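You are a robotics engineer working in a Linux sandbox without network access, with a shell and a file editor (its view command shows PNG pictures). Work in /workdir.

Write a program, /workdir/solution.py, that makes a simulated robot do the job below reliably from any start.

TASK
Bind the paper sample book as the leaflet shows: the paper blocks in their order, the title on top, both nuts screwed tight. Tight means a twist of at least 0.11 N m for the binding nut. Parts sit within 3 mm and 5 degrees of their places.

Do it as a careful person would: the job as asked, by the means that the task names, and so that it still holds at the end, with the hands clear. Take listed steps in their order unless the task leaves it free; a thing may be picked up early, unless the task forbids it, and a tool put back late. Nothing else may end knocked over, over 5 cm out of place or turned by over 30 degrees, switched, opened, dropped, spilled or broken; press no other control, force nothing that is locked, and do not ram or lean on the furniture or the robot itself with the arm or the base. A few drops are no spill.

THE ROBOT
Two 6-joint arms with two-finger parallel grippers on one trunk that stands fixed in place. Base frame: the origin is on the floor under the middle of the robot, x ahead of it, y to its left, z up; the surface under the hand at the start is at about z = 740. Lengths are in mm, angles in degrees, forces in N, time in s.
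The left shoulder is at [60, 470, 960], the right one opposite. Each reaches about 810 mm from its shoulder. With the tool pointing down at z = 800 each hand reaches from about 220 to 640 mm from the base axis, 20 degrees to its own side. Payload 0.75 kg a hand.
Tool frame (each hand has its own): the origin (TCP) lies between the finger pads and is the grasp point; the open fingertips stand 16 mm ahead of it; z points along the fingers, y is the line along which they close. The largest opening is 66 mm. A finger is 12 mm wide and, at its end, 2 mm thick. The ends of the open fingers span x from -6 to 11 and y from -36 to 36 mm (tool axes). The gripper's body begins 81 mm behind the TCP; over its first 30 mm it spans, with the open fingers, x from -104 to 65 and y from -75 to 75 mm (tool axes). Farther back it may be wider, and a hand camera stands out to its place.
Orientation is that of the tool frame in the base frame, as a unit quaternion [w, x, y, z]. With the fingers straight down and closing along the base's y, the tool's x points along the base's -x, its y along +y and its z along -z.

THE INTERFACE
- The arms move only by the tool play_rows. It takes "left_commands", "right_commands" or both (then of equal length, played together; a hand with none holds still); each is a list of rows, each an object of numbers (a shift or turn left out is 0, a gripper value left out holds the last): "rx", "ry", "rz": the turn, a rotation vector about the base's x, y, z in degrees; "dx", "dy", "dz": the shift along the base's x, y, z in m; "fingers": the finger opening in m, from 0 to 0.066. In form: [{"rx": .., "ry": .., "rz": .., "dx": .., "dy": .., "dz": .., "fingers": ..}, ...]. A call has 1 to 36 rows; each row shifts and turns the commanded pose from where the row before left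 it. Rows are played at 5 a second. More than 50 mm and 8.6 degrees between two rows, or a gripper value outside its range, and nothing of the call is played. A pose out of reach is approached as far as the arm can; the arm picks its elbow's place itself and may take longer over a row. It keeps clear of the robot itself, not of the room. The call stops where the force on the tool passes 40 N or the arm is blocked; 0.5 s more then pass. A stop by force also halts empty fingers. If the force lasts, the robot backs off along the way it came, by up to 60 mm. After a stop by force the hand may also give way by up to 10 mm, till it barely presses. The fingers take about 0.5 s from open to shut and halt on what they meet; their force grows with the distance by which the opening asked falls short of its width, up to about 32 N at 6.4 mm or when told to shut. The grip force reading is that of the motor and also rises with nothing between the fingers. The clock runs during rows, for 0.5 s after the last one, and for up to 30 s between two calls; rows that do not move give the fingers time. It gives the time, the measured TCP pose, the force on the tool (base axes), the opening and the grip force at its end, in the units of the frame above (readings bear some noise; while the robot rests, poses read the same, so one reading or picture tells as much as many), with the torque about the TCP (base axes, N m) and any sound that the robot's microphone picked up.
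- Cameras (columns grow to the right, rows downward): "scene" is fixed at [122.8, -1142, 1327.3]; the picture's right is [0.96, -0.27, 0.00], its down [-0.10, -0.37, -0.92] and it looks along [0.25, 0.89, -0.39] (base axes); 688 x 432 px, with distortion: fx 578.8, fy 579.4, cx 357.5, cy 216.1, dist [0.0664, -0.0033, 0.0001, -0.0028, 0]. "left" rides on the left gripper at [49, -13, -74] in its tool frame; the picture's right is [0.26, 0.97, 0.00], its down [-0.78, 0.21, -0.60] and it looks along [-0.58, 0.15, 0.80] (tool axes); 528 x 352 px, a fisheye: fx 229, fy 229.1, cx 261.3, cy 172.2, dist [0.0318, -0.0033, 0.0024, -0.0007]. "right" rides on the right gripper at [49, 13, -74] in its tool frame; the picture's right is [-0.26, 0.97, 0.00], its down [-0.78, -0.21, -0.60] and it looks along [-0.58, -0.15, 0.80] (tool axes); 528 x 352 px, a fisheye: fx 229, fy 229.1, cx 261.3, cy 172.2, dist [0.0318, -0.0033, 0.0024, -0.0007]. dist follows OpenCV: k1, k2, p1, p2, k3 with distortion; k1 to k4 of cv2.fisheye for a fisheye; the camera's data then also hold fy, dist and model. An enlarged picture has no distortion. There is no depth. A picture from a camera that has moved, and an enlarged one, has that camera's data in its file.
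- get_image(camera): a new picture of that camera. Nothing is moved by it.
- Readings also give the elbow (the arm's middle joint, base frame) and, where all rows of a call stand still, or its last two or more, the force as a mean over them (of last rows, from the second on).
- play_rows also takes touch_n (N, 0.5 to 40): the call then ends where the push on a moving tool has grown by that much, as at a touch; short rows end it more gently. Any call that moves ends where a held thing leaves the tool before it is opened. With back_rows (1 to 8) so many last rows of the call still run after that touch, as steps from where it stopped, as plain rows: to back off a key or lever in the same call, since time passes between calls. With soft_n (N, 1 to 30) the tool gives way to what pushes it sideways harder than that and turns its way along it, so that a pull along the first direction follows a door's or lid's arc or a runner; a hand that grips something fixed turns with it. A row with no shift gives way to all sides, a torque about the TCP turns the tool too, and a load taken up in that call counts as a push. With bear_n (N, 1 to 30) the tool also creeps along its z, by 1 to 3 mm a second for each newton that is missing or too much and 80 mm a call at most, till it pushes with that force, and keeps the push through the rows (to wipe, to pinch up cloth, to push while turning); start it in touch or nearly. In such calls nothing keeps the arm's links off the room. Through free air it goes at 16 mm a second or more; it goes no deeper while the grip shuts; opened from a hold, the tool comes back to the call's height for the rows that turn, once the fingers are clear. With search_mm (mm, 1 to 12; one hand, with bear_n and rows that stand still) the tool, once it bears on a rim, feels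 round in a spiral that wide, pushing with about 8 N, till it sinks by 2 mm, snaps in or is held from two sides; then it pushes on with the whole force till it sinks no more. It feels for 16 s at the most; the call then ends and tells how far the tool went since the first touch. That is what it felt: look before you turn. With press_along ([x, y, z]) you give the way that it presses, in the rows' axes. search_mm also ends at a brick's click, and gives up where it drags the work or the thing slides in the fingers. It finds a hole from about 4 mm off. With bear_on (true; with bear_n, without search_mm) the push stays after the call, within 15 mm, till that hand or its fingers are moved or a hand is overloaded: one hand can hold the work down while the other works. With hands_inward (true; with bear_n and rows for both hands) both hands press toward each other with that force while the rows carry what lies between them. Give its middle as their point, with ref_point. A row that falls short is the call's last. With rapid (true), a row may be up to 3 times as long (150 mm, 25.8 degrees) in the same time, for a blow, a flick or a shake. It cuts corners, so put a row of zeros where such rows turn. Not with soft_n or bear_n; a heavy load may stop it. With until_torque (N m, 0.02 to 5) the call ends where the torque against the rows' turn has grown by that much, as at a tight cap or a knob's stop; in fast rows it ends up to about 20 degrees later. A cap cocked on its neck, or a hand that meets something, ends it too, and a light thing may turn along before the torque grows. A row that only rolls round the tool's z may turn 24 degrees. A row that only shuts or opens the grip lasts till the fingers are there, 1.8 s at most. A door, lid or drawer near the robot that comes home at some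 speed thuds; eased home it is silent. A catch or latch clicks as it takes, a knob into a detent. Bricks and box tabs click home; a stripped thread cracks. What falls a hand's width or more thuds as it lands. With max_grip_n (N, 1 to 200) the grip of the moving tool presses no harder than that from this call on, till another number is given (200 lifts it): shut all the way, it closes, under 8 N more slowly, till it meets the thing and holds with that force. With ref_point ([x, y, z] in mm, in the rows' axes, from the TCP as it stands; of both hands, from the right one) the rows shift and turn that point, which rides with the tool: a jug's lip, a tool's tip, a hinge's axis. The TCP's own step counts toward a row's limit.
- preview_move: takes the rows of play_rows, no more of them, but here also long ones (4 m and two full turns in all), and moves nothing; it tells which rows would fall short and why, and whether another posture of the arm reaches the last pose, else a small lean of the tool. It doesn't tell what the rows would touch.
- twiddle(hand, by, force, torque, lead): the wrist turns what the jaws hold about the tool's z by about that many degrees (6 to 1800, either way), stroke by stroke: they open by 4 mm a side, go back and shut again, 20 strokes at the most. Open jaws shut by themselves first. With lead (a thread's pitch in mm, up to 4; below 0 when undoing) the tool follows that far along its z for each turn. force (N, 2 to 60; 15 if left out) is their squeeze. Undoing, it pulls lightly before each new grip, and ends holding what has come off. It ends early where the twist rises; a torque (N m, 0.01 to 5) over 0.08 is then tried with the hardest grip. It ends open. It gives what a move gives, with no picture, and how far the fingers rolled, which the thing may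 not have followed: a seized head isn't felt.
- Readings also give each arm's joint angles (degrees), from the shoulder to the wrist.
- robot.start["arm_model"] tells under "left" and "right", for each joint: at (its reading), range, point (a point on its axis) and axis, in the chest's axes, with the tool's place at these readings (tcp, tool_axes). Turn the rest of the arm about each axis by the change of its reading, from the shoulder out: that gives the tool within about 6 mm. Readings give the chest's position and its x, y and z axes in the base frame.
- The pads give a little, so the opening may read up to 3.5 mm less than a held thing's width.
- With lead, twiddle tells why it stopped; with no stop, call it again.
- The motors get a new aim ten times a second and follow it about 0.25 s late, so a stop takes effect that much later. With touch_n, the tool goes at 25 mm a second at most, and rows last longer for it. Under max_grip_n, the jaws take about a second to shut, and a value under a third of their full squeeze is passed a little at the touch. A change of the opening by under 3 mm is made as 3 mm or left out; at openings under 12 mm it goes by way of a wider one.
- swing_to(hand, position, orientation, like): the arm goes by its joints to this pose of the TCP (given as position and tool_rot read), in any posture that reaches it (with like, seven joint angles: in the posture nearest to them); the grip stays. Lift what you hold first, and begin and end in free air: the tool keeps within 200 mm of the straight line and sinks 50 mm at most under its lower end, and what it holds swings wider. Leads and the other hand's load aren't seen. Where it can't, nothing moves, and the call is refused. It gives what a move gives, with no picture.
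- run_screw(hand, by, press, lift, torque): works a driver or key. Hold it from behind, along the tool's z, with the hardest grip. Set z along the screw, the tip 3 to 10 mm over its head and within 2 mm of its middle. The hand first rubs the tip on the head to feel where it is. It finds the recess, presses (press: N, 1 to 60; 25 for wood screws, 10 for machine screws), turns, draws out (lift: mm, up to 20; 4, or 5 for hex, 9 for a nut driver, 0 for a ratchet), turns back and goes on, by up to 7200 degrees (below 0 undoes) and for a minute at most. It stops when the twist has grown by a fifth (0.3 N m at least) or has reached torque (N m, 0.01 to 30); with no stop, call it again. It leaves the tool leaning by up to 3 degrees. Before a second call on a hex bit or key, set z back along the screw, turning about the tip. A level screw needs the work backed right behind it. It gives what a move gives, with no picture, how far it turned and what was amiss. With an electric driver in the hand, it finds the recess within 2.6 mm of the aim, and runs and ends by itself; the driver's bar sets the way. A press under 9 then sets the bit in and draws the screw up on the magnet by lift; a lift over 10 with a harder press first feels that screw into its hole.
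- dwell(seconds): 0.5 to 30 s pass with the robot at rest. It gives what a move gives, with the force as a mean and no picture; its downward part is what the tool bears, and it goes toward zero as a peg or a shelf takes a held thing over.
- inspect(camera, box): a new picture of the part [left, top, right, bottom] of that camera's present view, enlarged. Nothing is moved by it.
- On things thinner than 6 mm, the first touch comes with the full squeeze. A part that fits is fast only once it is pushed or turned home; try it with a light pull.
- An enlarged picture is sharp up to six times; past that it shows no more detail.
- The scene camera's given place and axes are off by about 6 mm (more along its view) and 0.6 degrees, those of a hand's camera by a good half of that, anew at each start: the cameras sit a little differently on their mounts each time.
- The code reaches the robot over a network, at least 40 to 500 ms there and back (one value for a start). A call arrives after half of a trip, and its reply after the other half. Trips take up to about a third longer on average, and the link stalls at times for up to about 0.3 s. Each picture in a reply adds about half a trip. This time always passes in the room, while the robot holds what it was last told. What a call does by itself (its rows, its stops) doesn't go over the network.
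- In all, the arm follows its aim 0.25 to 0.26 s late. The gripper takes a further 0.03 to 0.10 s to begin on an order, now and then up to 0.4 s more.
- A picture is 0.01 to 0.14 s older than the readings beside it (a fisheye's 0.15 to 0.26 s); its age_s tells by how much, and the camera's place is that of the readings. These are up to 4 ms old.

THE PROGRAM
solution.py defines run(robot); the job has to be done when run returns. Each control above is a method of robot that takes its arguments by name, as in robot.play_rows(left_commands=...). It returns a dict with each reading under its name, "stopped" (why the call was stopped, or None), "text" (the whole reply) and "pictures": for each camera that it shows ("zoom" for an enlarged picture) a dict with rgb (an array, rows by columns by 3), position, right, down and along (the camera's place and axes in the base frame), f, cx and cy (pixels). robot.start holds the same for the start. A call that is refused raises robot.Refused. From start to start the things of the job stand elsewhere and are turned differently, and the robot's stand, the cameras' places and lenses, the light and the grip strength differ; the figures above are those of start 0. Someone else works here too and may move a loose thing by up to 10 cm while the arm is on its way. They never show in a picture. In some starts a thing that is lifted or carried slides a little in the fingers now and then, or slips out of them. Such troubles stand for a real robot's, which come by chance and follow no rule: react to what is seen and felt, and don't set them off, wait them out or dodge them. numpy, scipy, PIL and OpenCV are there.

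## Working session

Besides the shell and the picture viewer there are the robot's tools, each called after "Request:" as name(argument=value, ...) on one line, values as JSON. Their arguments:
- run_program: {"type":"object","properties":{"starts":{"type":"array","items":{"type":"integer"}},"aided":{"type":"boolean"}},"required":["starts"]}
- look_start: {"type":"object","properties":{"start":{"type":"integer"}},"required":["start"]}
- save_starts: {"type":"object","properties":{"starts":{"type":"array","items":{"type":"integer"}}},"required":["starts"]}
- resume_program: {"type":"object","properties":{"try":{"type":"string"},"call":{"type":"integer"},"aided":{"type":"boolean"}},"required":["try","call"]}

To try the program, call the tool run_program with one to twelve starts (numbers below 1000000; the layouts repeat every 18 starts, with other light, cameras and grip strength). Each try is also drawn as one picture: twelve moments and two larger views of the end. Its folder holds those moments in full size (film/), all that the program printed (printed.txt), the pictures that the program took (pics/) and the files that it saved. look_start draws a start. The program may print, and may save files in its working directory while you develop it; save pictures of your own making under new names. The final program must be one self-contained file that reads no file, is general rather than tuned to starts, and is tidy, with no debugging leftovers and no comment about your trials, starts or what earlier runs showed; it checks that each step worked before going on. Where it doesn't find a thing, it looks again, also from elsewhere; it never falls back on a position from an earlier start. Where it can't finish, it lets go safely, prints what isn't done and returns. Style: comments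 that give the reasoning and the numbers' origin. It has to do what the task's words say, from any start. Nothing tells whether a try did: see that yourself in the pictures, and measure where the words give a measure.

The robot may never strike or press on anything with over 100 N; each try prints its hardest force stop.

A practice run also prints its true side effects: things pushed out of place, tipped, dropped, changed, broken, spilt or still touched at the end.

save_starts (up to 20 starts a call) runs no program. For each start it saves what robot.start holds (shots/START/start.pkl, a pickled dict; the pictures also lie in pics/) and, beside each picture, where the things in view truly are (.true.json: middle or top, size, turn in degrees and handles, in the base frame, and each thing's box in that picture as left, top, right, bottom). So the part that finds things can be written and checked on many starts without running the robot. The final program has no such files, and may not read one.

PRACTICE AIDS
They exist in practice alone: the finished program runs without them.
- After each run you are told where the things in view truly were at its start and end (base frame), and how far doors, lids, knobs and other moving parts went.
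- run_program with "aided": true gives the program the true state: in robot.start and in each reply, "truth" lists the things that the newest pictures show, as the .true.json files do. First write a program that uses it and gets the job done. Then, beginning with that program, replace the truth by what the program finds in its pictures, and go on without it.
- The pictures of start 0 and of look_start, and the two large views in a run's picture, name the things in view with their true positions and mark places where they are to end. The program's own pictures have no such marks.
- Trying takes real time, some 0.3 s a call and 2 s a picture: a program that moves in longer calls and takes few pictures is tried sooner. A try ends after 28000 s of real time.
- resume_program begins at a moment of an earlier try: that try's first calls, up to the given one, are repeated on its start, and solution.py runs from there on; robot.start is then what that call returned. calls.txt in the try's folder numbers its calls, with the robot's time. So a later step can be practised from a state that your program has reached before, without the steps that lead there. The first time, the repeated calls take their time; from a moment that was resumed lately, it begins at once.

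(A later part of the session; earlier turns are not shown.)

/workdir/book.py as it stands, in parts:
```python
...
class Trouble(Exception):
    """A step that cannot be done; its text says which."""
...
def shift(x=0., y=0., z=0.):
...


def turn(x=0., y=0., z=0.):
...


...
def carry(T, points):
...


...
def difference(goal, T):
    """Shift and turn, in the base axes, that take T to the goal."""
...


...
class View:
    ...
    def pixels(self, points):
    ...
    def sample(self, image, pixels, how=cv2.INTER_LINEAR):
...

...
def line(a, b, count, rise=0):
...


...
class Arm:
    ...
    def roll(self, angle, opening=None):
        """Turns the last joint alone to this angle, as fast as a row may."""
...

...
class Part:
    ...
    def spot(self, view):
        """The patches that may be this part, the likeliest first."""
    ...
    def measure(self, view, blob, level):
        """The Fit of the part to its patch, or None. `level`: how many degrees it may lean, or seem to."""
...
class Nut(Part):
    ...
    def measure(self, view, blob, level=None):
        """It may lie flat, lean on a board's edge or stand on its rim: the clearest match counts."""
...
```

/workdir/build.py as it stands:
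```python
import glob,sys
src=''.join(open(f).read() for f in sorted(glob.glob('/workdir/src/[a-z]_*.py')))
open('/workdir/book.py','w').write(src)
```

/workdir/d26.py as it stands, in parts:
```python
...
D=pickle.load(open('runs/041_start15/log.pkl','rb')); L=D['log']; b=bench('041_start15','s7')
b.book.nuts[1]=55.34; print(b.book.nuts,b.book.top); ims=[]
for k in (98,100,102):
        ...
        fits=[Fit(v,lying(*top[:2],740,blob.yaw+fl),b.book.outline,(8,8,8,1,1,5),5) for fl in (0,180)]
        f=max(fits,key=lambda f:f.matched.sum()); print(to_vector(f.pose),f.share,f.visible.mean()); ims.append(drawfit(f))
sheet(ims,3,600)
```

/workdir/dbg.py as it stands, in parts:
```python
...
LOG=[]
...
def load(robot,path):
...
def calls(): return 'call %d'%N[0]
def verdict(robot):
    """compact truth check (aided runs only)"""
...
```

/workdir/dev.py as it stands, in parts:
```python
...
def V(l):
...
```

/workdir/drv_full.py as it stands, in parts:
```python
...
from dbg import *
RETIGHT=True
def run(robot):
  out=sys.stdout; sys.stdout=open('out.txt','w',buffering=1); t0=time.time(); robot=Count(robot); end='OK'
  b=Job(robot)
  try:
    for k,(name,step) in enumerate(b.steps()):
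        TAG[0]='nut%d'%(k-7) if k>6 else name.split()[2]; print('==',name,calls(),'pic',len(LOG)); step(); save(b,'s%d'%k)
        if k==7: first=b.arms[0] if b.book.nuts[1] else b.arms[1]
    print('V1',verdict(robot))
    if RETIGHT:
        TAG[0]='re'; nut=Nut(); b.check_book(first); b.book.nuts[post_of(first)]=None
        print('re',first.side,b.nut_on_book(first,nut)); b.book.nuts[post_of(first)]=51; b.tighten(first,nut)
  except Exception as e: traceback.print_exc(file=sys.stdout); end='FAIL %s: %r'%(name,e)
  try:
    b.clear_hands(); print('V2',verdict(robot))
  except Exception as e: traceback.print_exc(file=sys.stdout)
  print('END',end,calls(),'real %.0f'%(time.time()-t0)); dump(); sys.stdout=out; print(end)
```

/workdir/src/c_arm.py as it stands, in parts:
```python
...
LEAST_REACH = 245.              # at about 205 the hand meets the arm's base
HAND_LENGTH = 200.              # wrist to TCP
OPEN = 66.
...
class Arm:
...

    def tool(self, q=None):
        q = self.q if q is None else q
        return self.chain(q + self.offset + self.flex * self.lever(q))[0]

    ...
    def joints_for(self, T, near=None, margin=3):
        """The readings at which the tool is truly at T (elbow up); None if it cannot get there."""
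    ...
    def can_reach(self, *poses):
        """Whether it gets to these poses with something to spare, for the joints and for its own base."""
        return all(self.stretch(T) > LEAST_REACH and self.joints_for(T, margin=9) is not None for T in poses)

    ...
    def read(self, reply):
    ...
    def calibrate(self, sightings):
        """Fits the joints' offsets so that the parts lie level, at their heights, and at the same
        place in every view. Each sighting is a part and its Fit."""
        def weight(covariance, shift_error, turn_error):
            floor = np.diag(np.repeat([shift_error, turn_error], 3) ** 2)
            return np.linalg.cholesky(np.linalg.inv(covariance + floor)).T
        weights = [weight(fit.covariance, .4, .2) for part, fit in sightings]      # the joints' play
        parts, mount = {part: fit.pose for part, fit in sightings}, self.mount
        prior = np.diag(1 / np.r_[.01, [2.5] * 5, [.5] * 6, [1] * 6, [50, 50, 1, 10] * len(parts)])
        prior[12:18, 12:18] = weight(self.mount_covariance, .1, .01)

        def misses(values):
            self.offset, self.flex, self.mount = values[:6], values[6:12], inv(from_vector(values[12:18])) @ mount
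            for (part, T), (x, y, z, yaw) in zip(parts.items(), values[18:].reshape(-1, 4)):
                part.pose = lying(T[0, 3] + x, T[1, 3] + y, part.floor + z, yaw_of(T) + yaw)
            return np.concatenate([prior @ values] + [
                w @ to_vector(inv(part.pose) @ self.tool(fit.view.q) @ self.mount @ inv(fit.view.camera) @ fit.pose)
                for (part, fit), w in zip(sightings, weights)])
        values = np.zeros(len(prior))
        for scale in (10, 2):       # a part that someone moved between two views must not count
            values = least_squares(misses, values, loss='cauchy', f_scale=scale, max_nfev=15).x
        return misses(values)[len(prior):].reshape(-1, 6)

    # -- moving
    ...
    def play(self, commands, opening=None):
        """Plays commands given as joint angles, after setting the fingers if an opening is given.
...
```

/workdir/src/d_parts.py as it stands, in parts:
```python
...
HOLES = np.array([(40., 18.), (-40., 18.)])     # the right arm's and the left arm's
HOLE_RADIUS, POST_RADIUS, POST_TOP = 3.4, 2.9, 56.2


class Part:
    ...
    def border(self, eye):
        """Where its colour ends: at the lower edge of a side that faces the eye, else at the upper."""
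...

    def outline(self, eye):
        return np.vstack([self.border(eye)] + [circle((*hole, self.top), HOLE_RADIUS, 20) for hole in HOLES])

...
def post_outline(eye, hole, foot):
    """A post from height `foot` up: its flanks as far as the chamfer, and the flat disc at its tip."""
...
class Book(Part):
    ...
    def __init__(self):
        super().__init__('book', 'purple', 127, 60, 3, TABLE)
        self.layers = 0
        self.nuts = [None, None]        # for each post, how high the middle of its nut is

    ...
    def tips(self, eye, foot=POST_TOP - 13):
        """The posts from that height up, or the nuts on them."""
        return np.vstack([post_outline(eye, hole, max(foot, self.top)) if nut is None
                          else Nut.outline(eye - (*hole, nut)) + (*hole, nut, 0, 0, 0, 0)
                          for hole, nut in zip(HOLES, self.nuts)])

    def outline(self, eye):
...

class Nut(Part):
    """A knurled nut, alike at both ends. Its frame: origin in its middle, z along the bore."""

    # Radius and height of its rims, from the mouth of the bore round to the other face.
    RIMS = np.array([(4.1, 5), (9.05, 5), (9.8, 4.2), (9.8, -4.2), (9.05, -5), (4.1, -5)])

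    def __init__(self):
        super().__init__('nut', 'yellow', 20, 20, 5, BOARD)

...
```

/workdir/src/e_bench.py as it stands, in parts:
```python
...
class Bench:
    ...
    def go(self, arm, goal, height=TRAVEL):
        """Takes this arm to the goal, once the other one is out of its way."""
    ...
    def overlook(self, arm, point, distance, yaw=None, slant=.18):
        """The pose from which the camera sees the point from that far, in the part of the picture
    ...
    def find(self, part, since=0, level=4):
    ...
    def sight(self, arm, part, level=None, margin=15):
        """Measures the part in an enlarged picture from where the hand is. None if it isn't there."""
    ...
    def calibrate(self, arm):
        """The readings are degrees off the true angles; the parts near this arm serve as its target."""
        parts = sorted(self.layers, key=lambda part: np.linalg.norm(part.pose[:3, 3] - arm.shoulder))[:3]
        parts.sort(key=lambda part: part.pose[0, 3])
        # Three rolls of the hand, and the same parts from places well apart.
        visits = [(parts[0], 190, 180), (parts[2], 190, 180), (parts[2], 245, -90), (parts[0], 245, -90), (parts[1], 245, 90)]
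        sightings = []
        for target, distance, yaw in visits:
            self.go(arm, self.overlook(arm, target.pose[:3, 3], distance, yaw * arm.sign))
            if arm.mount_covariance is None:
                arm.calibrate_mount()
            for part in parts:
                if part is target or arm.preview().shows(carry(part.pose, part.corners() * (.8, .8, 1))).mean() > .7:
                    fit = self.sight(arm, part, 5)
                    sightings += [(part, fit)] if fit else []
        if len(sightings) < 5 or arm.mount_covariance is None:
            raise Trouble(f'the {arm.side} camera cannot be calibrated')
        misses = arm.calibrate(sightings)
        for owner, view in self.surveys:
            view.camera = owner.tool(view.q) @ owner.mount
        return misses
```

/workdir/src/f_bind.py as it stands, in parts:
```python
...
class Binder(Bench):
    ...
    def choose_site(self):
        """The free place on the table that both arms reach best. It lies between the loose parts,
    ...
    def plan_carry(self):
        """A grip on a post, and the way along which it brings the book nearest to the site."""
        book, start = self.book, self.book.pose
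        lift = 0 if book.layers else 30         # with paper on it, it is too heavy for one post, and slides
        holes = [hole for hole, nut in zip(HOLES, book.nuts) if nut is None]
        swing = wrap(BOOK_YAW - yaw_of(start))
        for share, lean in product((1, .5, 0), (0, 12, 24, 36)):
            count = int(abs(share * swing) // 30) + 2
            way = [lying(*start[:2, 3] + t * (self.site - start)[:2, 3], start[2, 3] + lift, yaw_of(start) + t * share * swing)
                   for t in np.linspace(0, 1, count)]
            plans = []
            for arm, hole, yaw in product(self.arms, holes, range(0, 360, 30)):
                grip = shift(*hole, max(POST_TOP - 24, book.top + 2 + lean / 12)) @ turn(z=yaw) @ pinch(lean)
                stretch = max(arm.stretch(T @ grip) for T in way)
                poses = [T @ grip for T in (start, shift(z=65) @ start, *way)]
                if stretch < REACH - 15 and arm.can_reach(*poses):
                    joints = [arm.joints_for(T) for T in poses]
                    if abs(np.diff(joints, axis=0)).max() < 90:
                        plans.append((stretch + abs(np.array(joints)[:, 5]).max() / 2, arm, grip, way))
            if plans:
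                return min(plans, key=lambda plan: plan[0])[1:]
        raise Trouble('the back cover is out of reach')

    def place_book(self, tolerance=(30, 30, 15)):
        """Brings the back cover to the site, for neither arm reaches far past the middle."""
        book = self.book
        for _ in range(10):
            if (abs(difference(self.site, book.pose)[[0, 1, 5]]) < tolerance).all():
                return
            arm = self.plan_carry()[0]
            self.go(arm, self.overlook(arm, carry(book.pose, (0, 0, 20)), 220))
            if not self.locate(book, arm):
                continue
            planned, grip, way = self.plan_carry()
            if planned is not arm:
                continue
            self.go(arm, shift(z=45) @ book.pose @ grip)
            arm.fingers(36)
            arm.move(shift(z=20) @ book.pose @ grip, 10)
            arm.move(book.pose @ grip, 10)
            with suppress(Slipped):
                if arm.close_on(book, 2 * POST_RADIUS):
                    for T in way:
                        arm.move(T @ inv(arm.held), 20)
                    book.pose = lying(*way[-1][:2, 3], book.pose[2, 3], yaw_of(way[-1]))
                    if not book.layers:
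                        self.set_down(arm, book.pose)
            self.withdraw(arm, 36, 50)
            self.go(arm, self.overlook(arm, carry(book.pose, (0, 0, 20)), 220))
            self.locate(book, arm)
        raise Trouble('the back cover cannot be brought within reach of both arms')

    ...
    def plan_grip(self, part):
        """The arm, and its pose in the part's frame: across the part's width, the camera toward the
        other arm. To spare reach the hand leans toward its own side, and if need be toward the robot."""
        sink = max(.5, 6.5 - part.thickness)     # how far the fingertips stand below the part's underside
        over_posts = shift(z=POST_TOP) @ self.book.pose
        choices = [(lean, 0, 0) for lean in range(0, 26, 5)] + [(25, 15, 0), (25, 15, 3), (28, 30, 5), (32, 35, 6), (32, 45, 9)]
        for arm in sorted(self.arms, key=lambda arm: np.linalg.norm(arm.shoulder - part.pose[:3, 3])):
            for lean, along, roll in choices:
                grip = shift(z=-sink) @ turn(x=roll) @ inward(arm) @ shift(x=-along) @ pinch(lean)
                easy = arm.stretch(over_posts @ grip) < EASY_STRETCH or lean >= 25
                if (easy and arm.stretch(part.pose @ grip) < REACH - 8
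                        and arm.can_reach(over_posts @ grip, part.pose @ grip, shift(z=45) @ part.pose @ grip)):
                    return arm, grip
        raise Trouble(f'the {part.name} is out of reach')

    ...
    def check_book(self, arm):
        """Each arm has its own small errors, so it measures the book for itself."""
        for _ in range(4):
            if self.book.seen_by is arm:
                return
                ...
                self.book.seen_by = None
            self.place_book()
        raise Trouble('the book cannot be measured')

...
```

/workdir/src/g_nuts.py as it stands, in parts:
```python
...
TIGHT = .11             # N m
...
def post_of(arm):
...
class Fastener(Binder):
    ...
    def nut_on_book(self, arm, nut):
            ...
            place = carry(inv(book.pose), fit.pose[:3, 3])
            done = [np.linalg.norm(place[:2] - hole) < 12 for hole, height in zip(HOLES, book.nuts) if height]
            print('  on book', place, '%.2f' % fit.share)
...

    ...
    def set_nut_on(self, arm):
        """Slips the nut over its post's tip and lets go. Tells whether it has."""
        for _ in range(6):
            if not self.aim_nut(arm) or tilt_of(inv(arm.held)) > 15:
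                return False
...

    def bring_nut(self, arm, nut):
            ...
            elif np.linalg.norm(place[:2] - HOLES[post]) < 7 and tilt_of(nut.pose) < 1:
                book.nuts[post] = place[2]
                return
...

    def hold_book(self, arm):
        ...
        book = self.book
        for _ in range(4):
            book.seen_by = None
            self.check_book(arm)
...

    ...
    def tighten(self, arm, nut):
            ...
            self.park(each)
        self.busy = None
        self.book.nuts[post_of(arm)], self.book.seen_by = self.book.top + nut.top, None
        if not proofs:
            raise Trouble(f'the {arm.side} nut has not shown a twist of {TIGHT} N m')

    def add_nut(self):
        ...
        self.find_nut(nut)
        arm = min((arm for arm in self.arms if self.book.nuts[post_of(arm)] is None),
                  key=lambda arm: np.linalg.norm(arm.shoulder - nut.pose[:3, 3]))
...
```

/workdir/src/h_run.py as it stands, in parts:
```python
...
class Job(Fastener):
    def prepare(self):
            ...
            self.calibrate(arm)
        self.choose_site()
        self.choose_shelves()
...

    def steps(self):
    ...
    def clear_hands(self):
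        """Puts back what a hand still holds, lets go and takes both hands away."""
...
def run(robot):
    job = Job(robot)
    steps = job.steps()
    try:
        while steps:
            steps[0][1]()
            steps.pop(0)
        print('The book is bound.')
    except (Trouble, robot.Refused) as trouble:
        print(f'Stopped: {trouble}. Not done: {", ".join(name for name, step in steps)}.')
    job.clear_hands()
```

```bash
cd /workdir && cp -r src src_ctx5 && python - <<'E'
import re
def sub(f,a,b):
    s=open(f).read(); assert s.count(a)==1,(f,a,s.count(a)); open(f,'w').write(s.replace(a,b))
sub('src/c_arm.py',"self.joints_for(T, margin=9) is not None for T in poses)","self.joints_for(T, margin=SPARE) is not None for T in poses)")
sub('src/c_arm.py',"HAND_LENGTH = 200.","SPARE = (9, 3, 9, 9, 9, 9)      # degrees that a plan keeps from the joints' limits; the far parts need the shoulder's\nHAND_LENGTH = 200.")
sub('src/c_arm.py','''    def tool(self, q=None):''','''    def swung(self, angle):
        """How everything that the arm has measured moves if its first joint is off by this angle."""
        return shift(*self.pivots[0]) @ turn(*self.axes[0] * angle) @ shift(*-self.pivots[0])

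    def tool(self, q=None):''')
sub('src/d_parts.py','''        """The posts from that height up, or the nuts on them."""''','''        """The posts from that height up, or a few points of the nuts on them, which have some play."""''')
sub('src/d_parts.py',"else Nut.outline(eye - (*hole, nut)) + (*hole, nut, 0, 0, 0, 0)","else Nut.outline(eye - (*hole, nut))[::5] + (*hole, nut, 0, 0, 0, 0)")
sub('src/e_bench.py','''        misses = arm.calibrate(sightings)
        for owner, view in self.surveys:
            view.camera = owner.tool(view.q) @ owner.mount
        return misses
''','''        arm.calibrate(sightings)

    def hover(self, arm):
        self.go(arm, self.overlook(arm, carry(self.book.pose, (0, 0, 20)), 220))

    def reconcile(self):
        """No arm can tell by itself how far its first joint is off, so their places differ by up to
        30 mm. The true angles are those at which both see the back cover in the same place."""
        book, seen = self.book, {}

        def misses(angles):
            one, other = (arm.swung(angle) @ seen[arm] for arm, angle in zip(self.arms, angles))
            return np.r_[difference(one, other)[[0, 1, 5]] / (2, 2, .8), angles / 2.5]      # each in its usual errors
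        for arm in self.arms[::-1] * 3:
            self.hover(arm)
            if self.sight(arm, book, 1, 40):
                seen[arm] = book.pose
            else:
                seen.clear()
                self.find(book, len(self.surveys), 1)
            angles = least_squares(misses, np.zeros(2)).x if len(seen) == 2 else None
            if angles is not None:
                print('  reconcile', angles, misses(angles))
            if angles is not None and abs(misses(angles)).max() < 3:      # else someone has moved it between the looks
                for each, angle in zip(self.arms, angles):
                    each.offset[0] += angle
                    for part in self.layers + [book]:
                        part.pose = each.swung(angle * (part.seen_by is each)) @ part.pose
                break
        for arm, view in self.surveys:
            view.camera = arm.tool(view.q) @ arm.mount
''')
sub('src/c_arm.py','''        return misses(values)[len(prior):].reshape(-1, 6)
''','''        misses(values)
''')
s=open('src/f_bind.py').read()
s=s.replace("self.go(arm, self.overlook(arm, carry(book.pose, (0, 0, 20)), 220))","self.hover(arm)")
open('src/f_bind.py','w').write(s)
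sub('src/f_bind.py','''    def place_book(self, tolerance=(30, 30, 15)):
        """Brings the back cover to the site, for neither arm reaches far past the middle."""''','''    def place_book(self, tolerance):
        """Brings the back cover to the site (in x, y and yaw), for neither arm reaches far past the middle."""''')
sub('src/f_bind.py',"if (abs(difference(self.site, book.pose)[[0, 1, 5]]) < tolerance).all():","if (abs(difference(self.site, book.pose)[[0, 1, 5]]) < tolerance).all() or all(book.nuts):")
sub('src/f_bind.py',"            self.place_book()\n        raise Trouble('the book cannot be measured')","            self.place_book((40, 40, 20))\n        raise Trouble('the book cannot be measured')")
sub('src/f_bind.py','''        for _ in range(4):
            if self.book.seen_by is arm:''','''        for _ in range(6):
            if self.book.seen_by is arm:''')
sub('src/f_bind.py',"(32, 35, 6), (32, 45, 9)]","(32, 35, 6), (32, 45, 9), (32, 48, 12)]")
sub('src/h_run.py','''        self.choose_site()''','''        self.reconcile()
        self.choose_site()''')
sub('src/h_run.py',"self.place_book()","self.place_book((15, 15, 10))")
sub('src/g_nuts.py','''        if not proofs:
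            raise Trouble(f'the {arm.side} nut has not shown a twist of {TIGHT} N m')
''','''        if not proofs:      # the other nut can be done all the same
            self.undone.append(f'tightening the {arm.side} nut to {TIGHT} N m')
''')
sub('src/e_bench.py',"        self.busy = None\n","        self.busy, self.undone = None, []\n")
sub('src/h_run.py','''    steps = job.steps()
    try:
        while steps:
            steps[0][1]()
            steps.pop(0)
        print('The book is bound.')
    except (Trouble, robot.Refused) as trouble:
        print(f'Stopped: {trouble}. Not done: {", ".join(name for name, step in steps)}.')
    job.clear_hands()
''','''    steps = job.steps()
    try:
        while steps:
            steps[0][1]()
            steps.pop(0)
    except (Trouble, robot.Refused) as trouble:
        print(f'Stopped: {trouble}.')
    job.clear_hands()
    undone = job.undone + [name for name, step in steps]
    print(f'Not done: {", ".join(undone)}.' if undone else 'The book is bound, and both nuts are tight.')
''')
s=open('drv_full.py').read().replace('RETIGHT=True','RETIGHT=False').replace("print('==',name,calls(),'pic',len(LOG))","print('==',name,calls(),'pic',len(LOG),'real %.0f cpu %.0f'%(time.time()-t0,time.process_time()))").replace("    print('V1',verdict(robot))\n","    if b.undone: end='DOUBT %s'%b.undone\n")
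open('drv_full.py','w').write(s)
E
python build.py && cp drv_full.py solution.py && export OMP_NUM_THREADS=1 && python d26.py | tail -7 && cat > d28.py <<'E'
from dev import *
b=pickle.load(open('runs/041_start11/s5.pkl','rb')); print(b.plan_grip(b.layers[-1])[1])
E
python d28.py
```

```text
[51, 55.34] 46
[359.22 -13.34] 125.82331848144531 59.47440719604492 True 86.72950744628906
[358.16 -15.05 738.98   0.41   0.37 -93.37] 0.8766233766233766 1.0
[359.01 -13.91] 125.84130096435547 59.42668533325195 True 86.633544921875
[358.25 -15.2  739.17   0.35  -0.09 -93.37] 0.8701298701298701 1.0
[358.92 -13.94] 125.47319030761719 59.29745101928711 True 86.8201675415039
[357.98 -15.33 738.67   0.28   0.12 -93.38] 0.8766233766233766 1.0
[[-0.85  0.   -0.53 46.62]
 [-0.06  0.99  0.09 -1.21]
 [ 0.53  0.1  -0.84  8.04]
 [ 0.    0.    0.    1.  ]]
```

```bash
cd /workdir && python - <<'E'
def sub(f,a,b):
    s=open(f).read(); assert s.count(a)==1,(f,a,s.count(a)); open(f,'w').write(s.replace(a,b))
s=open('src/d_parts.py').read()
a=s.index('        """The posts from that height up, or a few'); b=s.index('    def outline(self, eye):\n        return np.vstack([self.border(eye), self.tips')
s=s[:a]+'''        """The bare posts from that height up, and the tight nuts. A loose one has too much play to count."""
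        seats = np.c_[HOLES, [self.top + 5] * 2]
        bare = [post_outline(eye, hole, max(foot, self.top)) for hole, nut in zip(HOLES, self.nuts) if nut is None]
        tight = [Nut.outline(eye - seat)[::4] + (*seat, 0, 0, 0, 0) for seat, nut in zip(seats, self.nuts) if nut == 'tight']
        return np.vstack(bare + tight)

'''+s[b:]
s=s.replace("# for each post, how high the middle of its nut is","# for each post: None, 'loose' or 'tight'")
open('src/d_parts.py','w').write(s)
sub('src/g_nuts.py',"for hole, height in zip(HOLES, book.nuts) if height]","for hole, state in zip(HOLES, book.nuts) if state]")
sub('src/g_nuts.py',"book.nuts[post] = place[2]","book.nuts[post] = 'loose'")
sub('src/g_nuts.py',"self.book.seen_by = self.book.top + nut.top, None","self.book.seen_by = 'tight', None")
E
python build.py && export OMP_NUM_THREADS=1 && sed -i "s/b.book.nuts\[1\]=55.34/b.book.nuts=['tight','loose']/" d26.py && sed -i "s/f=max(fits,key=lambda f:f.matched.sum()); print/print([f.matched.sum() for f in fits]); f=max(fits,key=lambda f:f.matched.sum()); print/" d26.py && python d26.py | tail -10
```

```text
['tight', 'loose'] 46
[359.22 -13.34] 125.82331848144531 59.47440719604492 True 86.72950744628906
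[np.int64(113), np.int64(129)]
[358.15 -14.94 739.1    0.22   0.24 -93.36] 0.9347826086956522 1.0
[359.01 -13.91] 125.84130096435547 59.42668533325195 True 86.633544921875
[np.int64(111), np.int64(134)]
[358.27 -15.19 739.18   0.39  -0.08 -93.37] 0.9710144927536232 1.0
[358.92 -13.94] 125.47319030761719 59.29745101928711 True 86.8201675415039
[np.int64(111), np.int64(131)]
[357.99 -15.33 738.66   0.3    0.11 -93.38] 0.9492753623188406 1.0
```

View /workdir/view/a.png

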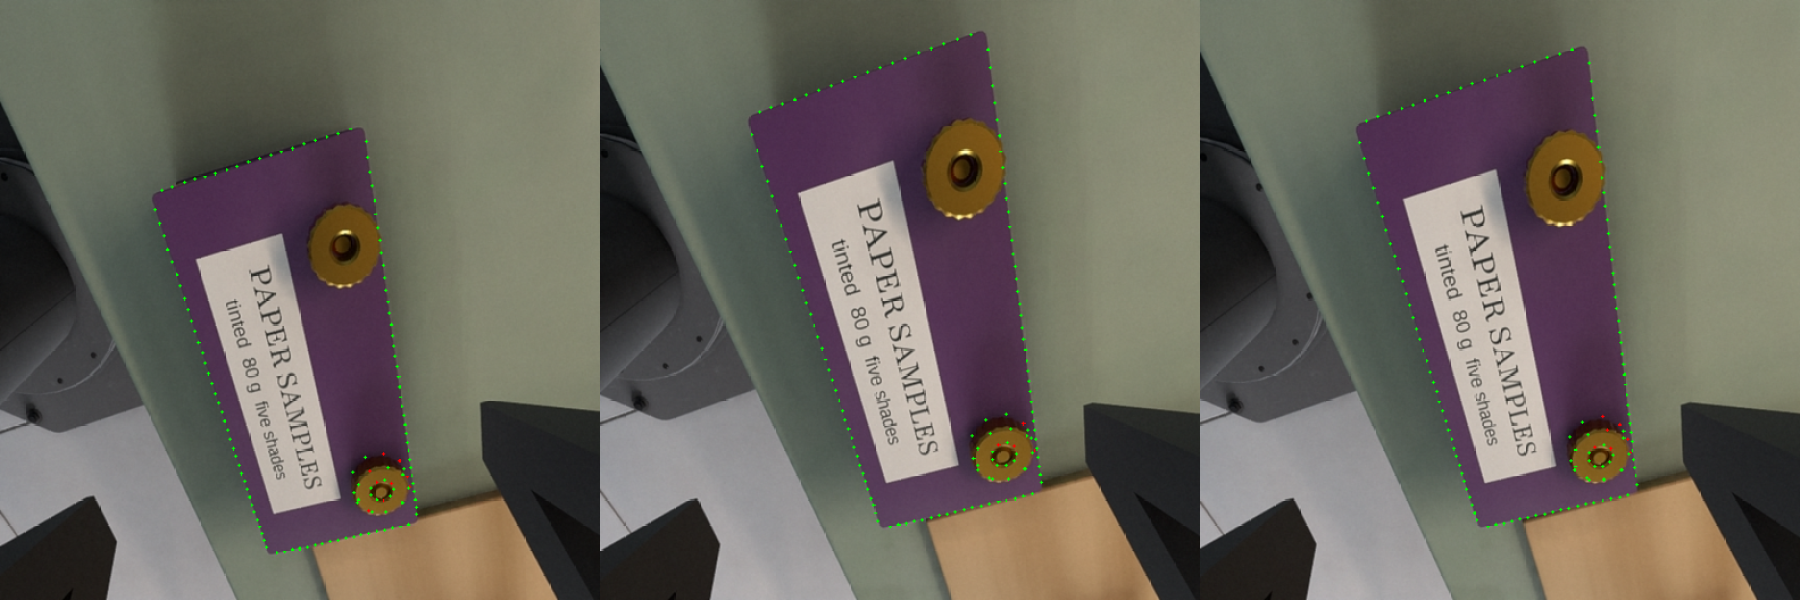

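```bash
cd /workdir && export OMP_NUM_THREADS=1 && cat > d29.py <<'E'
from dev import *
for run,ks,nuts in (('041_start15',(98,100,102),['tight','loose']),):
  D=pickle.load(open(f'runs/{run}/log.pkl','rb')); L=D['log']; b=pickle.load(open(f'runs/{run}/s7.pkl','rb')); b.book.nuts=nuts
  for k in ks:
    v=V(L[k]); blob=b.book.spot(v)[0]; f=b.book.measure(v,blob,1)
    x,y=np.meshgrid(np.arange(-62,62,.1),np.arange(-29,29,.1))
    im=v.sample(v.light,v.pixels(carry(f.pose,np.dstack([x,y,np.full_like(x,46)]))))[...,1]
    m=im>.5*np.percentile(im,85); r=m.mean(1)>.3; c=m.mean(0)>.15
    print(x[0][c].min(),x[0][c].max(),y[:,0][r].min(),y[:,0][r].max())
E
python d29.py
```

```text
-44.799999999999756 45.30000000000152 -22.999999999999915 3.0000000000004547
-44.89999999999976 45.10000000000153 -22.999999999999915 3.0000000000004547
-44.89999999999976 45.20000000000152 -22.999999999999915 3.0000000000004547
```

```bash
cd /workdir && python - <<'E'
def sub(f,a,b):
    s=open(f).read(); assert s.count(a)==1,(f,a,s.count(a)); open(f,'w').write(s.replace(a,b))
s=open('src/d_parts.py').read()
a=s.index('        """The bare posts from that height up, and'); b=s.index('class Nut(Part)')
s=s[:a]+'''        """The bare posts from that height up."""
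        return np.vstack([np.zeros((0, 7))] + [post_outline(eye, hole, max(foot, self.top))
                                               for hole, taken in zip(HOLES, self.nuts) if not taken])

    def outline(self, eye):
        label = [line((*a, self.top), (*b, self.top), 16) for a, b in zip(LABEL, np.roll(LABEL, 1, 0)) if self.titled]
        return np.vstack([self.border(eye), self.tips(eye, 0), *label])


'''+s[b:]
s=s.replace("self.nuts = [None, None]        # for each post: None, 'loose' or 'tight'","self.nuts = [False, False]      # whether each post has its nut on")
s=s.replace("HOLE_RADIUS, POST_RADIUS, POST_TOP = 3.4, 2.9, 56.2\n","HOLE_RADIUS, POST_RADIUS, POST_TOP = 3.4, 2.9, 56.2\nLABEL = np.array([(45, 3), (-45, 3), (-45, -23), (45, -23)])    # the corners of the title's label\n")
open('src/d_parts.py','w').write(s)
sub('src/g_nuts.py',"for hole, state in zip(HOLES, book.nuts) if state]","for hole in HOLES[book.nuts]]")
sub('src/g_nuts.py',"book.nuts[post] = 'loose'","book.nuts[post] = True")
sub('src/g_nuts.py',"""        self.busy = None
        self.book.nuts[post_of(arm)], self.book.seen_by = 'tight', None
""","        self.busy, self.book.seen_by = None, None\n")
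sub('src/g_nuts.py',"if self.book.nuts[post_of(arm)] is None)","if not self.book.nuts[post_of(arm)])")
sub('src/f_bind.py',"holes = [hole for hole, nut in zip(HOLES, book.nuts) if nut is None]","holes = [hole for hole, taken in zip(HOLES, book.nuts) if not taken]")
E
python build.py && export OMP_NUM_THREADS=1 && sed -i "s/\['tight','loose'\]/[True,True]/" d26.py && python d26.py | tail -10; grep -n "nuts" src/*.py | cut -c1-170
```

```text
[True, True] 46
[359.22 -13.34] 125.82331848144531 59.47440719604492 True 86.72950744628906
[np.int64(138), np.int64(172)]
[357.87 -15.13 739.09  -0.07   0.52 -93.36] 1.0 1.0
[359.01 -13.91] 125.84130096435547 59.42668533325195 True 86.633544921875
[np.int64(135), np.int64(172)]
[358.01 -15.26 739.26   0.05   0.14 -93.36] 1.0 1.0
[358.92 -13.94] 125.47319030761719 59.29745101928711 True 86.8201675415039
[np.int64(138), np.int64(172)]
[357.79 -15.42 738.77   0.01   0.25 -93.38] 1.0 1.0
src/d_parts.py:96:        self.nuts = [False, False]      # whether each post has its nut on
src/d_parts.py:109:                                               for hole, taken in zip(HOLES, self.nuts) if not taken])
src/f_bind.py:57:        holes = [hole for hole, taken in zip(HOLES, book.nuts) if not taken]
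src/f_bind.py:80:            if (abs(difference(self.site, book.pose)[[0, 1, 5]]) < tolerance).all() or all(book.nuts):
src/g_nuts.py:3:# ---------------------------------------------------------------- the nuts
src/g_nuts.py:21:    """Screws the nuts on. Each arm does the post on its own side while the other holds the book."""
src/g_nuts.py:52:            done = [np.linalg.norm(place[:2] - hole) < 12 for hole in HOLES[book.nuts]]
src/g_nuts.py:177:                book.nuts[post] = True
src/g_nuts.py:275:        arm = min((arm for arm in self.arms if not self.book.nuts[post_of(arm)]),
src/h_run.py:49:    print(f'Not done: {", ".join(undone)}.' if undone else 'The book is bound, and both nuts are tight.')
```

Request:
run_program(starts=[21,25,26,32,34,24,27,29,31,33,35,19])

```text
start 21: the program ran to its end; ended at 1724 s after 1219 calls; force stops 0; side effects: none; picture: runs/042_start21/film.png
truly, at the start (base frame, mm): back cover middle [473.0, 32.0, 768.0], turned -122.0 degrees; blue paper block middle [389.0, -266.0, 760.0], turned -96.0 degrees; green paper block middle [297.0, 345.0, 760.0], turned -81.0 degrees; yellow paper block middle [484.0, 376.0, 760.0], turned -84.0 degrees; pink paper block middle [294.0, -258.0, 760.0], turned -96.0 degrees; white paper block middle [391.0, 361.0, 760.0], turned -81.0 degrees; front cover middle [483.0, -274.0, 757.0], turned -98.0 degrees; binding nut middle [528.0, 284.0, 753.0], turned 88.0 degrees; binding nut middle [344.0, -175.0, 753.0], turned -98.0 degrees; cover board middle [379.0, -255.0, 748.0], turned -95.0 degrees; paper board middle [382.0, 349.0, 748.0], turned -81.0 degrees; sample book leaflet middle [700.0, -61.0, 873.0], turned -92.0 degrees
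truly, at the end (base frame, mm): back cover middle [269.0, -1.0, 768.0], turned -92.0 degrees; blue paper block middle [268.0, 0.0, 747.0], turned -92.0 degrees; green paper block middle [268.0, 0.0, 755.0], turned -92.0 degrees; yellow paper block middle [269.0, 0.0, 763.0], turned -92.0 degrees; pink paper block middle [269.0, -1.0, 771.0], turned -92.0 degrees; white paper block middle [269.0, -1.0, 779.0], turned -92.0 degrees; front cover middle [269.0, -1.0, 784.0], turned -92.0 degrees; binding nut middle [288.0, 38.0, 791.0], turned -51.0 degrees; binding nut middle [285.0, -42.0, 791.0], turned -121.0 degrees; paper board middle [382.0, 349.0, 748.0], turned -81.0 degrees; cover board middle [379.0, -255.0, 748.0], turned -95.0 degrees
OK

start 25: the program ran to its end; ended at 1896 s after 1077 calls; force stops 0; side effects: none; picture: runs/042_start25/film.png
truly, at the start (base frame, mm): back cover middle [472.0, 18.0, 768.0], turned -60.0 degrees; blue paper block middle [442.0, -268.0, 760.0], turned -89.0 degrees; green paper block middle [347.0, 361.0, 760.0], turned -91.0 degrees; yellow paper block middle [537.0, 361.0, 760.0], turned -93.0 degrees; pink paper block middle [347.0, -270.0, 760.0], turned -90.0 degrees; white paper block middle [442.0, 361.0, 760.0], turned -90.0 degrees; front cover middle [537.0, -266.0, 757.0], turned -92.0 degrees; binding nut middle [416.0, 233.0, 753.0], turned 147.0 degrees; binding nut middle [419.0, -367.0, 753.0], turned -123.0 degrees; cover board middle [432.0, -258.0, 748.0], turned -89.0 degrees; paper board middle [432.0, 351.0, 748.0], turned -90.0 degrees
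truly, at the end (base frame, mm): back cover middle [333.0, 0.0, 768.0], turned -92.0 degrees; blue paper block middle [333.0, 0.0, 747.0], turned -92.0 degrees; green paper block middle [333.0, 0.0, 755.0], turned -92.0 degrees; yellow paper block middle [333.0, 1.0, 763.0], turned -91.0 degrees; pink paper block middle [333.0, 1.0, 771.0], turned -91.0 degrees; white paper block middle [333.0, 1.0, 779.0], turned -91.0 degrees; front cover middle [333.0, 1.0, 784.0], turned -91.0 degrees; binding nut middle [353.0, 40.0, 791.0], turned 42.0 degrees; binding nut middle [350.0, -40.0, 791.0], turned -170.0 degrees; paper board middle [432.0, 351.0, 748.0], turned -90.0 degrees; cover board middle [432.0, -258.0, 748.0], turned -89.0 degrees
OK

start 26: the program ran to its end; ended at 1098 s after 539 calls; force stops 0; side effects: none; picture: runs/042_start26/film.png
truly, at the start (base frame, mm): back cover middle [522.0, 68.0, 768.0], turned 104.0 degrees; blue paper block middle [440.0, -204.0, 760.0], turned -94.0 degrees; green paper block middle [356.0, 339.0, 760.0], turned -89.0 degrees; yellow paper block middle [546.0, 343.0, 760.0], turned -92.0 degrees; pink paper block middle [345.0, -198.0, 760.0], turned -95.0 degrees; white paper block middle [451.0, 341.0, 760.0], turned -89.0 degrees; front cover middle [535.0, -210.0, 757.0], turned -97.0 degrees; binding nut middle [298.0, 319.0, 753.0], turned 136.0 degrees; binding nut middle [530.0, -80.0, 753.0], turned -46.0 degrees; cover board middle [431.0, -193.0, 748.0], turned -94.0 degrees; paper board middle [441.0, 331.0, 748.0], turned -89.0 degrees
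truly, at the end (base frame, mm): back cover middle [319.0, 19.0, 768.0], turned -90.0 degrees; blue paper block middle [318.0, 19.0, 747.0], turned -90.0 degrees; green paper block middle [318.0, 19.0, 755.0], turned -90.0 degrees; yellow paper block middle [319.0, 19.0, 763.0], turned -90.0 degrees; pink paper block middle [318.0, 20.0, 771.0], turned -90.0 degrees; white paper block middle [319.0, 19.0, 779.0], turned -90.0 degrees; front cover middle [318.0, 19.0, 784.0], turned -90.0 degrees; binding nut middle [298.0, 319.0, 753.0], turned 136.0 degrees; binding nut middle [530.0, -80.0, 753.0], turned -46.0 degrees; paper board middle [441.0, 331.0, 748.0], turned -89.0 degrees; cover board middle [431.0, -193.0, 748.0], turned -94.0 degrees
FAIL screwing on the first nut: Trouble('a nut cannot be set on its post')

start 32: the program ran to its end; ended at 935 s after 674 calls; force stops 0; side effects: none; picture: runs/042_start32/film.png
truly, at the start (base frame, mm): back cover middle [492.0, 26.0, 768.0], turned 167.0 degrees; blue paper block middle [446.0, -222.0, 760.0], turned -89.0 degrees; green paper block middle [353.0, 363.0, 760.0], turned -88.0 degrees; yellow paper block middle [543.0, 371.0, 760.0], turned -91.0 degrees; pink paper block middle [351.0, -226.0, 760.0], turned -89.0 degrees; white paper block middle [448.0, 367.0, 760.0], turned -88.0 degrees; front cover middle [541.0, -219.0, 757.0], turned -91.0 degrees; binding nut middle [364.0, 267.0, 753.0], turned 15.0 degrees; binding nut middle [374.0, -316.0, 753.0], turned 171.0 degrees; cover board middle [435.0, -213.0, 748.0], turned -88.0 degrees; paper board middle [438.0, 356.0, 748.0], turned -88.0 degrees; sample book leaflet middle [720.0, 112.0, 873.0], turned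 -93.0 degrees
truly, at the end (base frame, mm): back cover middle [329.0, 4.0, 768.0], turned -89.0 degrees; blue paper block middle [329.0, 4.0, 747.0], turned -90.0 degrees; green paper block middle [329.0, 4.0, 755.0], turned -90.0 degrees; yellow paper block middle [330.0, 4.0, 763.0], turned -89.0 degrees; pink paper block middle [330.0, 4.0, 771.0], turned -89.0 degrees; white paper block middle [330.0, 4.0, 779.0], turned -89.0 degrees; front cover middle [330.0, 3.0, 784.0], turned -89.0 degrees; binding nut middle [347.0, 44.0, 792.0], turned -149.0 degrees; binding nut middle [374.0, -316.0, 753.0], turned 171.0 degrees; paper board middle [438.0, 356.0, 748.0], turned -88.0 degrees; cover board middle [435.0, -213.0, 748.0], turned -88.0 degrees
FAIL screwing on the first nut: Trouble('the fingers cannot be set round the nut')

start 34: the program ran to its end; ended at 1512 s after 953 calls; force stops 0; side effects: none; picture: runs/042_start34/film.png
truly, at the start (base frame, mm): back cover middle [531.0, 120.0, 768.0], turned -124.0 degrees; blue paper block middle [497.0, -251.0, 760.0], turned -95.0 degrees; green paper block middle [406.0, 387.0, 760.0], turned -93.0 degrees; yellow paper block middle [596.0, 379.0, 760.0], turned -96.0 degrees; pink paper block middle [402.0, -244.0, 760.0], turned -95.0 degrees; white paper block middle [501.0, 383.0, 760.0], turned -93.0 degrees; front cover middle [592.0, -259.0, 757.0], turned -97.0 degrees; binding nut middle [581.0, 470.0, 753.0], turned 82.0 degrees; binding nut middle [459.0, -151.0, 753.0], turned 139.0 degrees; paper board middle [490.0, 373.0, 748.0], turned -92.0 degrees; cover board middle [488.0, -241.0, 748.0], turned -94.0 degrees
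truly, at the end (base frame, mm): back cover middle [395.0, -9.0, 768.0], turned -82.0 degrees; blue paper block middle [395.0, -9.0, 747.0], turned -82.0 degrees; green paper block middle [395.0, -8.0, 755.0], turned -82.0 degrees; yellow paper block middle [395.0, -9.0, 763.0], turned -82.0 degrees; pink paper block middle [395.0, -9.0, 771.0], turned -82.0 degrees; white paper block middle [395.0, -9.0, 779.0], turned -82.0 degrees; front cover middle [395.0, -9.0, 784.0], turned -82.0 degrees; binding nut middle [408.0, 33.0, 791.0], turned -51.0 degrees; binding nut middle [419.0, -46.0, 791.0], turned 134.0 degrees; paper board middle [490.0, 371.0, 748.0], turned -93.0 degrees; cover board middle [488.0, -241.0, 748.0], turned -94.0 degrees
OK

start 24: the program ran to its end; ended at 236 s after 127 calls; force stops 0; side effects: none; picture: runs/042_start24/film.png
truly, at the start (base frame, mm): back cover middle [402.0, 112.0, 768.0], turned -82.0 degrees; blue paper block middle [380.0, -255.0, 760.0], turned -95.0 degrees; green paper block middle [289.0, 402.0, 760.0], turned -85.0 degrees; yellow paper block middle [478.0, 420.0, 760.0], turned -88.0 degrees; pink paper block middle [286.0, -248.0, 760.0], turned -95.0 degrees; white paper block middle [384.0, 411.0, 760.0], turned -85.0 degrees; front cover middle [475.0, -261.0, 757.0], turned -97.0 degrees; binding nut middle [284.0, 279.0, 753.0], turned 177.0 degrees; binding nut middle [397.0, -114.0, 750.0], turned -171.0 degrees; cover board middle [371.0, -244.0, 748.0], turned -94.0 degrees; sample book leaflet middle [657.0, 120.0, 873.0], turned -88.0 degrees; paper board middle [375.0, 400.0, 748.0], turned -84.0 degrees
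truly, at the end (base frame, mm): back cover middle [265.0, -5.0, 768.0], turned -90.0 degrees; blue paper block middle [264.0, -5.0, 747.0], turned -91.0 degrees; green paper block middle [289.0, 402.0, 760.0], turned -85.0 degrees; yellow paper block middle [478.0, 420.0, 760.0], turned -88.0 degrees; pink paper block middle [285.0, -248.0, 760.0], turned -95.0 degrees; white paper block middle [384.0, 411.0, 760.0], turned -85.0 degrees; front cover middle [475.0, -261.0, 757.0], turned -97.0 degrees; binding nut middle [284.0, 279.0, 753.0], turned 177.0 degrees; binding nut middle [397.0, -114.0, 750.0], turned -171.0 degrees; paper board middle [375.0, 400.0, 748.0], turned -84.0 degrees; cover board middle [371.0, -244.0, 748.0], turned -94.0 degrees
FAIL threading the green block: Trouble('the green block is out of reach')

start 27: the program ran to its end; ended at 1720 s after 936 calls; force stops 0; side effects: none; picture: runs/042_start27/film.png
truly, at the start (base frame, mm): back cover middle [487.0, 67.0, 768.0], turned 46.0 degrees; blue paper block middle [449.0, -211.0, 760.0], turned -91.0 degrees; green paper block middle [365.0, 365.0, 760.0], turned -91.0 degrees; yellow paper block middle [555.0, 365.0, 760.0], turned -93.0 degrees; pink paper block middle [354.0, -211.0, 760.0], turned -91.0 degrees; white paper block middle [460.0, 365.0, 760.0], turned -90.0 degrees; front cover middle [544.0, -210.0, 757.0], turned -93.0 degrees; binding nut middle [293.0, 288.0, 749.0], turned 155.0 degrees; binding nut middle [329.0, -102.0, 753.0], turned 162.0 degrees; cover board middle [439.0, -201.0, 748.0], turned -90.0 degrees; paper board middle [450.0, 355.0, 748.0], turned -90.0 degrees
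truly, at the end (base frame, mm): back cover middle [345.0, 3.0, 768.0], turned -94.0 degrees; blue paper block middle [344.0, 3.0, 747.0], turned -94.0 degrees; green paper block middle [344.0, 3.0, 755.0], turned -94.0 degrees; yellow paper block middle [345.0, 3.0, 763.0], turned -94.0 degrees; pink paper block middle [345.0, 3.0, 771.0], turned -94.0 degrees; white paper block middle [345.0, 3.0, 779.0], turned -94.0 degrees; front cover middle [345.0, 3.0, 784.0], turned -93.0 degrees; binding nut middle [365.0, 42.0, 791.0], turned 36.0 degrees; binding nut middle [360.0, -38.0, 791.0], turned 145.0 degrees; paper board middle [448.0, 354.0, 748.0], turned -90.0 degrees; cover board middle [439.0, -201.0, 748.0], turned -90.0 degrees
OK

start 29: the program ran to its end; ended at 1563 s after 1001 calls; force stops 0; side effects: none; picture: runs/042_start29/film.png
truly, at the start (base frame, mm): back cover middle [544.0, 170.0, 768.0], turned 121.0 degrees; blue paper block middle [547.0, -208.0, 760.0], turned -86.0 degrees; green paper block middle [432.0, 447.0, 760.0], turned -91.0 degrees; yellow paper block middle [622.0, 446.0, 760.0], turned -94.0 degrees; pink paper block middle [452.0, -217.0, 760.0], turned -86.0 degrees; white paper block middle [527.0, 446.0, 760.0], turned -90.0 degrees; front cover middle [642.0, -199.0, 757.0], turned -88.0 degrees; binding nut middle [638.0, 325.0, 753.0], turned -2.0 degrees; binding nut middle [544.0, -91.0, 753.0], turned 151.0 degrees; cover board middle [536.0, -199.0, 748.0], turned -85.0 degrees
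truly, at the end (base frame, mm): back cover middle [429.0, 2.0, 768.0], turned -93.0 degrees; blue paper block middle [429.0, 2.0, 747.0], turned -93.0 degrees; green paper block middle [428.0, 2.0, 755.0], turned -93.0 degrees; yellow paper block middle [429.0, 2.0, 763.0], turned -93.0 degrees; pink paper block middle [429.0, 2.0, 771.0], turned -93.0 degrees; white paper block middle [429.0, 2.0, 779.0], turned -93.0 degrees; front cover middle [429.0, 2.0, 784.0], turned -93.0 degrees; binding nut middle [449.0, 41.0, 791.0], turned 72.0 degrees; binding nut middle [445.0, -39.0, 791.0], turned 67.0 degrees; paper board middle [518.0, 436.0, 748.0], turned -90.0 degrees; cover board middle [538.0, -198.0, 748.0], turned -85.0 degrees
OK

start 31: the program ran to its end; ended at 1308 s after 847 calls; force stops 0; side effects: none; picture: runs/042_start31/film.png
truly, at the start (base frame, mm): back cover middle [489.0, 122.0, 768.0], turned 100.0 degrees; blue paper block middle [456.0, -171.0, 760.0], turned -90.0 degrees; green paper block middle [359.0, 436.0, 760.0], turned -92.0 degrees; yellow paper block middle [549.0, 431.0, 760.0], turned -95.0 degrees; pink paper block middle [361.0, -173.0, 760.0], turned -90.0 degrees; white paper block middle [454.0, 434.0, 760.0], turned -92.0 degrees; front cover middle [551.0, -169.0, 757.0], turned -92.0 degrees; binding nut middle [535.0, 270.0, 745.0], turned -55.0 degrees; binding nut middle [302.0, -223.0, 753.0], turned 16.0 degrees; cover board middle [445.0, -161.0, 748.0], turned -89.0 degrees; paper board middle [444.0, 424.0, 748.0], turned -92.0 degrees; sample book leaflet middle [741.0, 166.0, 873.0], turned -99.0 degrees
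truly, at the end (base frame, mm): back cover middle [341.0, 44.0, 768.0], turned -90.0 degrees; blue paper block middle [341.0, 44.0, 747.0], turned -90.0 degrees; green paper block middle [341.0, 44.0, 755.0], turned -90.0 degrees; yellow paper block middle [341.0, 43.0, 763.0], turned -90.0 degrees; pink paper block middle [341.0, 44.0, 771.0], turned -90.0 degrees; white paper block middle [341.0, 43.0, 779.0], turned -89.0 degrees; front cover middle [342.0, 44.0, 784.0], turned -89.0 degrees; binding nut middle [359.0, 84.0, 791.0], turned 159.0 degrees; binding nut middle [359.0, 4.0, 791.0], turned -37.0 degrees; paper board middle [444.0, 424.0, 748.0], turned -92.0 degrees; cover board middle [445.0, -161.0, 748.0], turned -89.0 degrees
OK

start 33: the program ran to its end; ended at 1350 s after 862 calls; force stops 0; side effects: none; picture: runs/042_start33/film.png
truly, at the start (base frame, mm): back cover middle [568.0, 21.0, 768.0], turned 85.0 degrees; blue paper block middle [501.0, -242.0, 760.0], turned -92.0 degrees; green paper block middle [380.0, 333.0, 760.0], turned -89.0 degrees; yellow paper block middle [570.0, 339.0, 760.0], turned -91.0 degrees; pink paper block middle [406.0, -240.0, 760.0], turned -92.0 degrees; white paper block middle [475.0, 336.0, 760.0], turned -88.0 degrees; front cover middle [596.0, -244.0, 757.0], turned -94.0 degrees; binding nut middle [467.0, 238.0, 753.0], turned -166.0 degrees; binding nut middle [632.0, -147.0, 753.0], turned -57.0 degrees; cover board middle [491.0, -232.0, 748.0], turned -91.0 degrees; paper board middle [465.0, 326.0, 748.0], turned -88.0 degrees
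truly, at the end (base frame, mm): back cover middle [381.0, 0.0, 768.0], turned -88.0 degrees; blue paper block middle [380.0, 0.0, 747.0], turned -88.0 degrees; green paper block middle [381.0, 0.0, 755.0], turned -88.0 degrees; yellow paper block middle [380.0, 0.0, 763.0], turned -88.0 degrees; pink paper block middle [381.0, 0.0, 771.0], turned -88.0 degrees; white paper block middle [381.0, 0.0, 779.0], turned -88.0 degrees; front cover middle [381.0, 0.0, 784.0], turned -88.0 degrees; binding nut middle [398.0, 40.0, 791.0], turned 66.0 degrees; binding nut middle [400.0, -40.0, 791.0], turned -87.0 degrees; paper board middle [465.0, 326.0, 748.0], turned -88.0 degrees; cover board middle [491.0, -232.0, 748.0], turned -91.0 degrees
OK

start 35: the program ran to its end; ended at 1684 s after 971 calls; force stops 0; side effects: none; picture: runs/042_start35/film.png
truly, at the start (base frame, mm): back cover middle [485.0, 138.0, 768.0], turned 123.0 degrees; blue paper block middle [498.0, -187.0, 760.0], turned -93.0 degrees; green paper block middle [409.0, 401.0, 760.0], turned -91.0 degrees; yellow paper block middle [599.0, 400.0, 760.0], turned -94.0 degrees; pink paper block middle [403.0, -183.0, 760.0], turned -94.0 degrees; white paper block middle [504.0, 401.0, 760.0], turned -90.0 degrees; front cover middle [593.0, -191.0, 757.0], turned -96.0 degrees; binding nut middle [338.0, 411.0, 750.0], turned -170.0 degrees; binding nut middle [565.0, -92.0, 753.0], turned 25.0 degrees; cover board middle [489.0, -177.0, 748.0], turned -93.0 degrees; paper board middle [493.0, 391.0, 748.0], turned -90.0 degrees
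truly, at the end (base frame, mm): back cover middle [381.0, 41.0, 768.0], turned -96.0 degrees; blue paper block middle [381.0, 40.0, 747.0], turned -96.0 degrees; green paper block middle [381.0, 41.0, 755.0], turned -96.0 degrees; yellow paper block middle [381.0, 41.0, 763.0], turned -96.0 degrees; pink paper block middle [381.0, 41.0, 771.0], turned -96.0 degrees; white paper block middle [381.0, 41.0, 779.0], turned -96.0 degrees; front cover middle [381.0, 41.0, 784.0], turned -96.0 degrees; binding nut middle [403.0, 78.0, 791.0], turned 138.0 degrees; binding nut middle [394.0, -1.0, 791.0], turned -108.0 degrees; paper board middle [493.0, 398.0, 748.0], turned -91.0 degrees; cover board middle [488.0, -177.0, 748.0], turned -92.0 degrees
OK

start 19: the program ran to its end; ended at 1462 s after 1039 calls; force stops 0; side effects: none; picture: runs/042_start19/film.png
truly, at the start (base frame, mm): back cover middle [487.0, 40.0, 768.0], turned -125.0 degrees; blue paper block middle [482.0, -239.0, 760.0], turned -90.0 degrees; green paper block middle [401.0, 361.0, 760.0], turned -92.0 degrees; yellow paper block middle [591.0, 355.0, 760.0], turned -95.0 degrees; pink paper block middle [387.0, -240.0, 760.0], turned -90.0 degrees; white paper block middle [496.0, 358.0, 760.0], turned -92.0 degrees; front cover middle [577.0, -238.0, 757.0], turned -92.0 degrees; binding nut middle [463.0, 214.0, 750.0], turned 179.0 degrees; binding nut middle [594.0, -119.0, 753.0], turned 71.0 degrees; cover board middle [472.0, -229.0, 748.0], turned -89.0 degrees; paper board middle [485.0, 348.0, 748.0], turned -92.0 degrees
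truly, at the end (base frame, mm): back cover middle [373.0, 2.0, 768.0], turned -90.0 degrees; blue paper block middle [372.0, 2.0, 747.0], turned -91.0 degrees; green paper block middle [372.0, 3.0, 755.0], turned -90.0 degrees; yellow paper block middle [372.0, 3.0, 763.0], turned -90.0 degrees; pink paper block middle [373.0, 3.0, 771.0], turned -90.0 degrees; white paper block middle [373.0, 3.0, 779.0], turned -90.0 degrees; front cover middle [373.0, 2.0, 784.0], turned -90.0 degrees; binding nut middle [391.0, 42.0, 791.0], turned 166.0 degrees; binding nut middle [391.0, -38.0, 791.0], turned 132.0 degrees; paper board middle [485.0, 348.0, 748.0], turned -92.0 degrees; cover board middle [472.0, -229.0, 748.0], turned -89.0 degrees
OK
```

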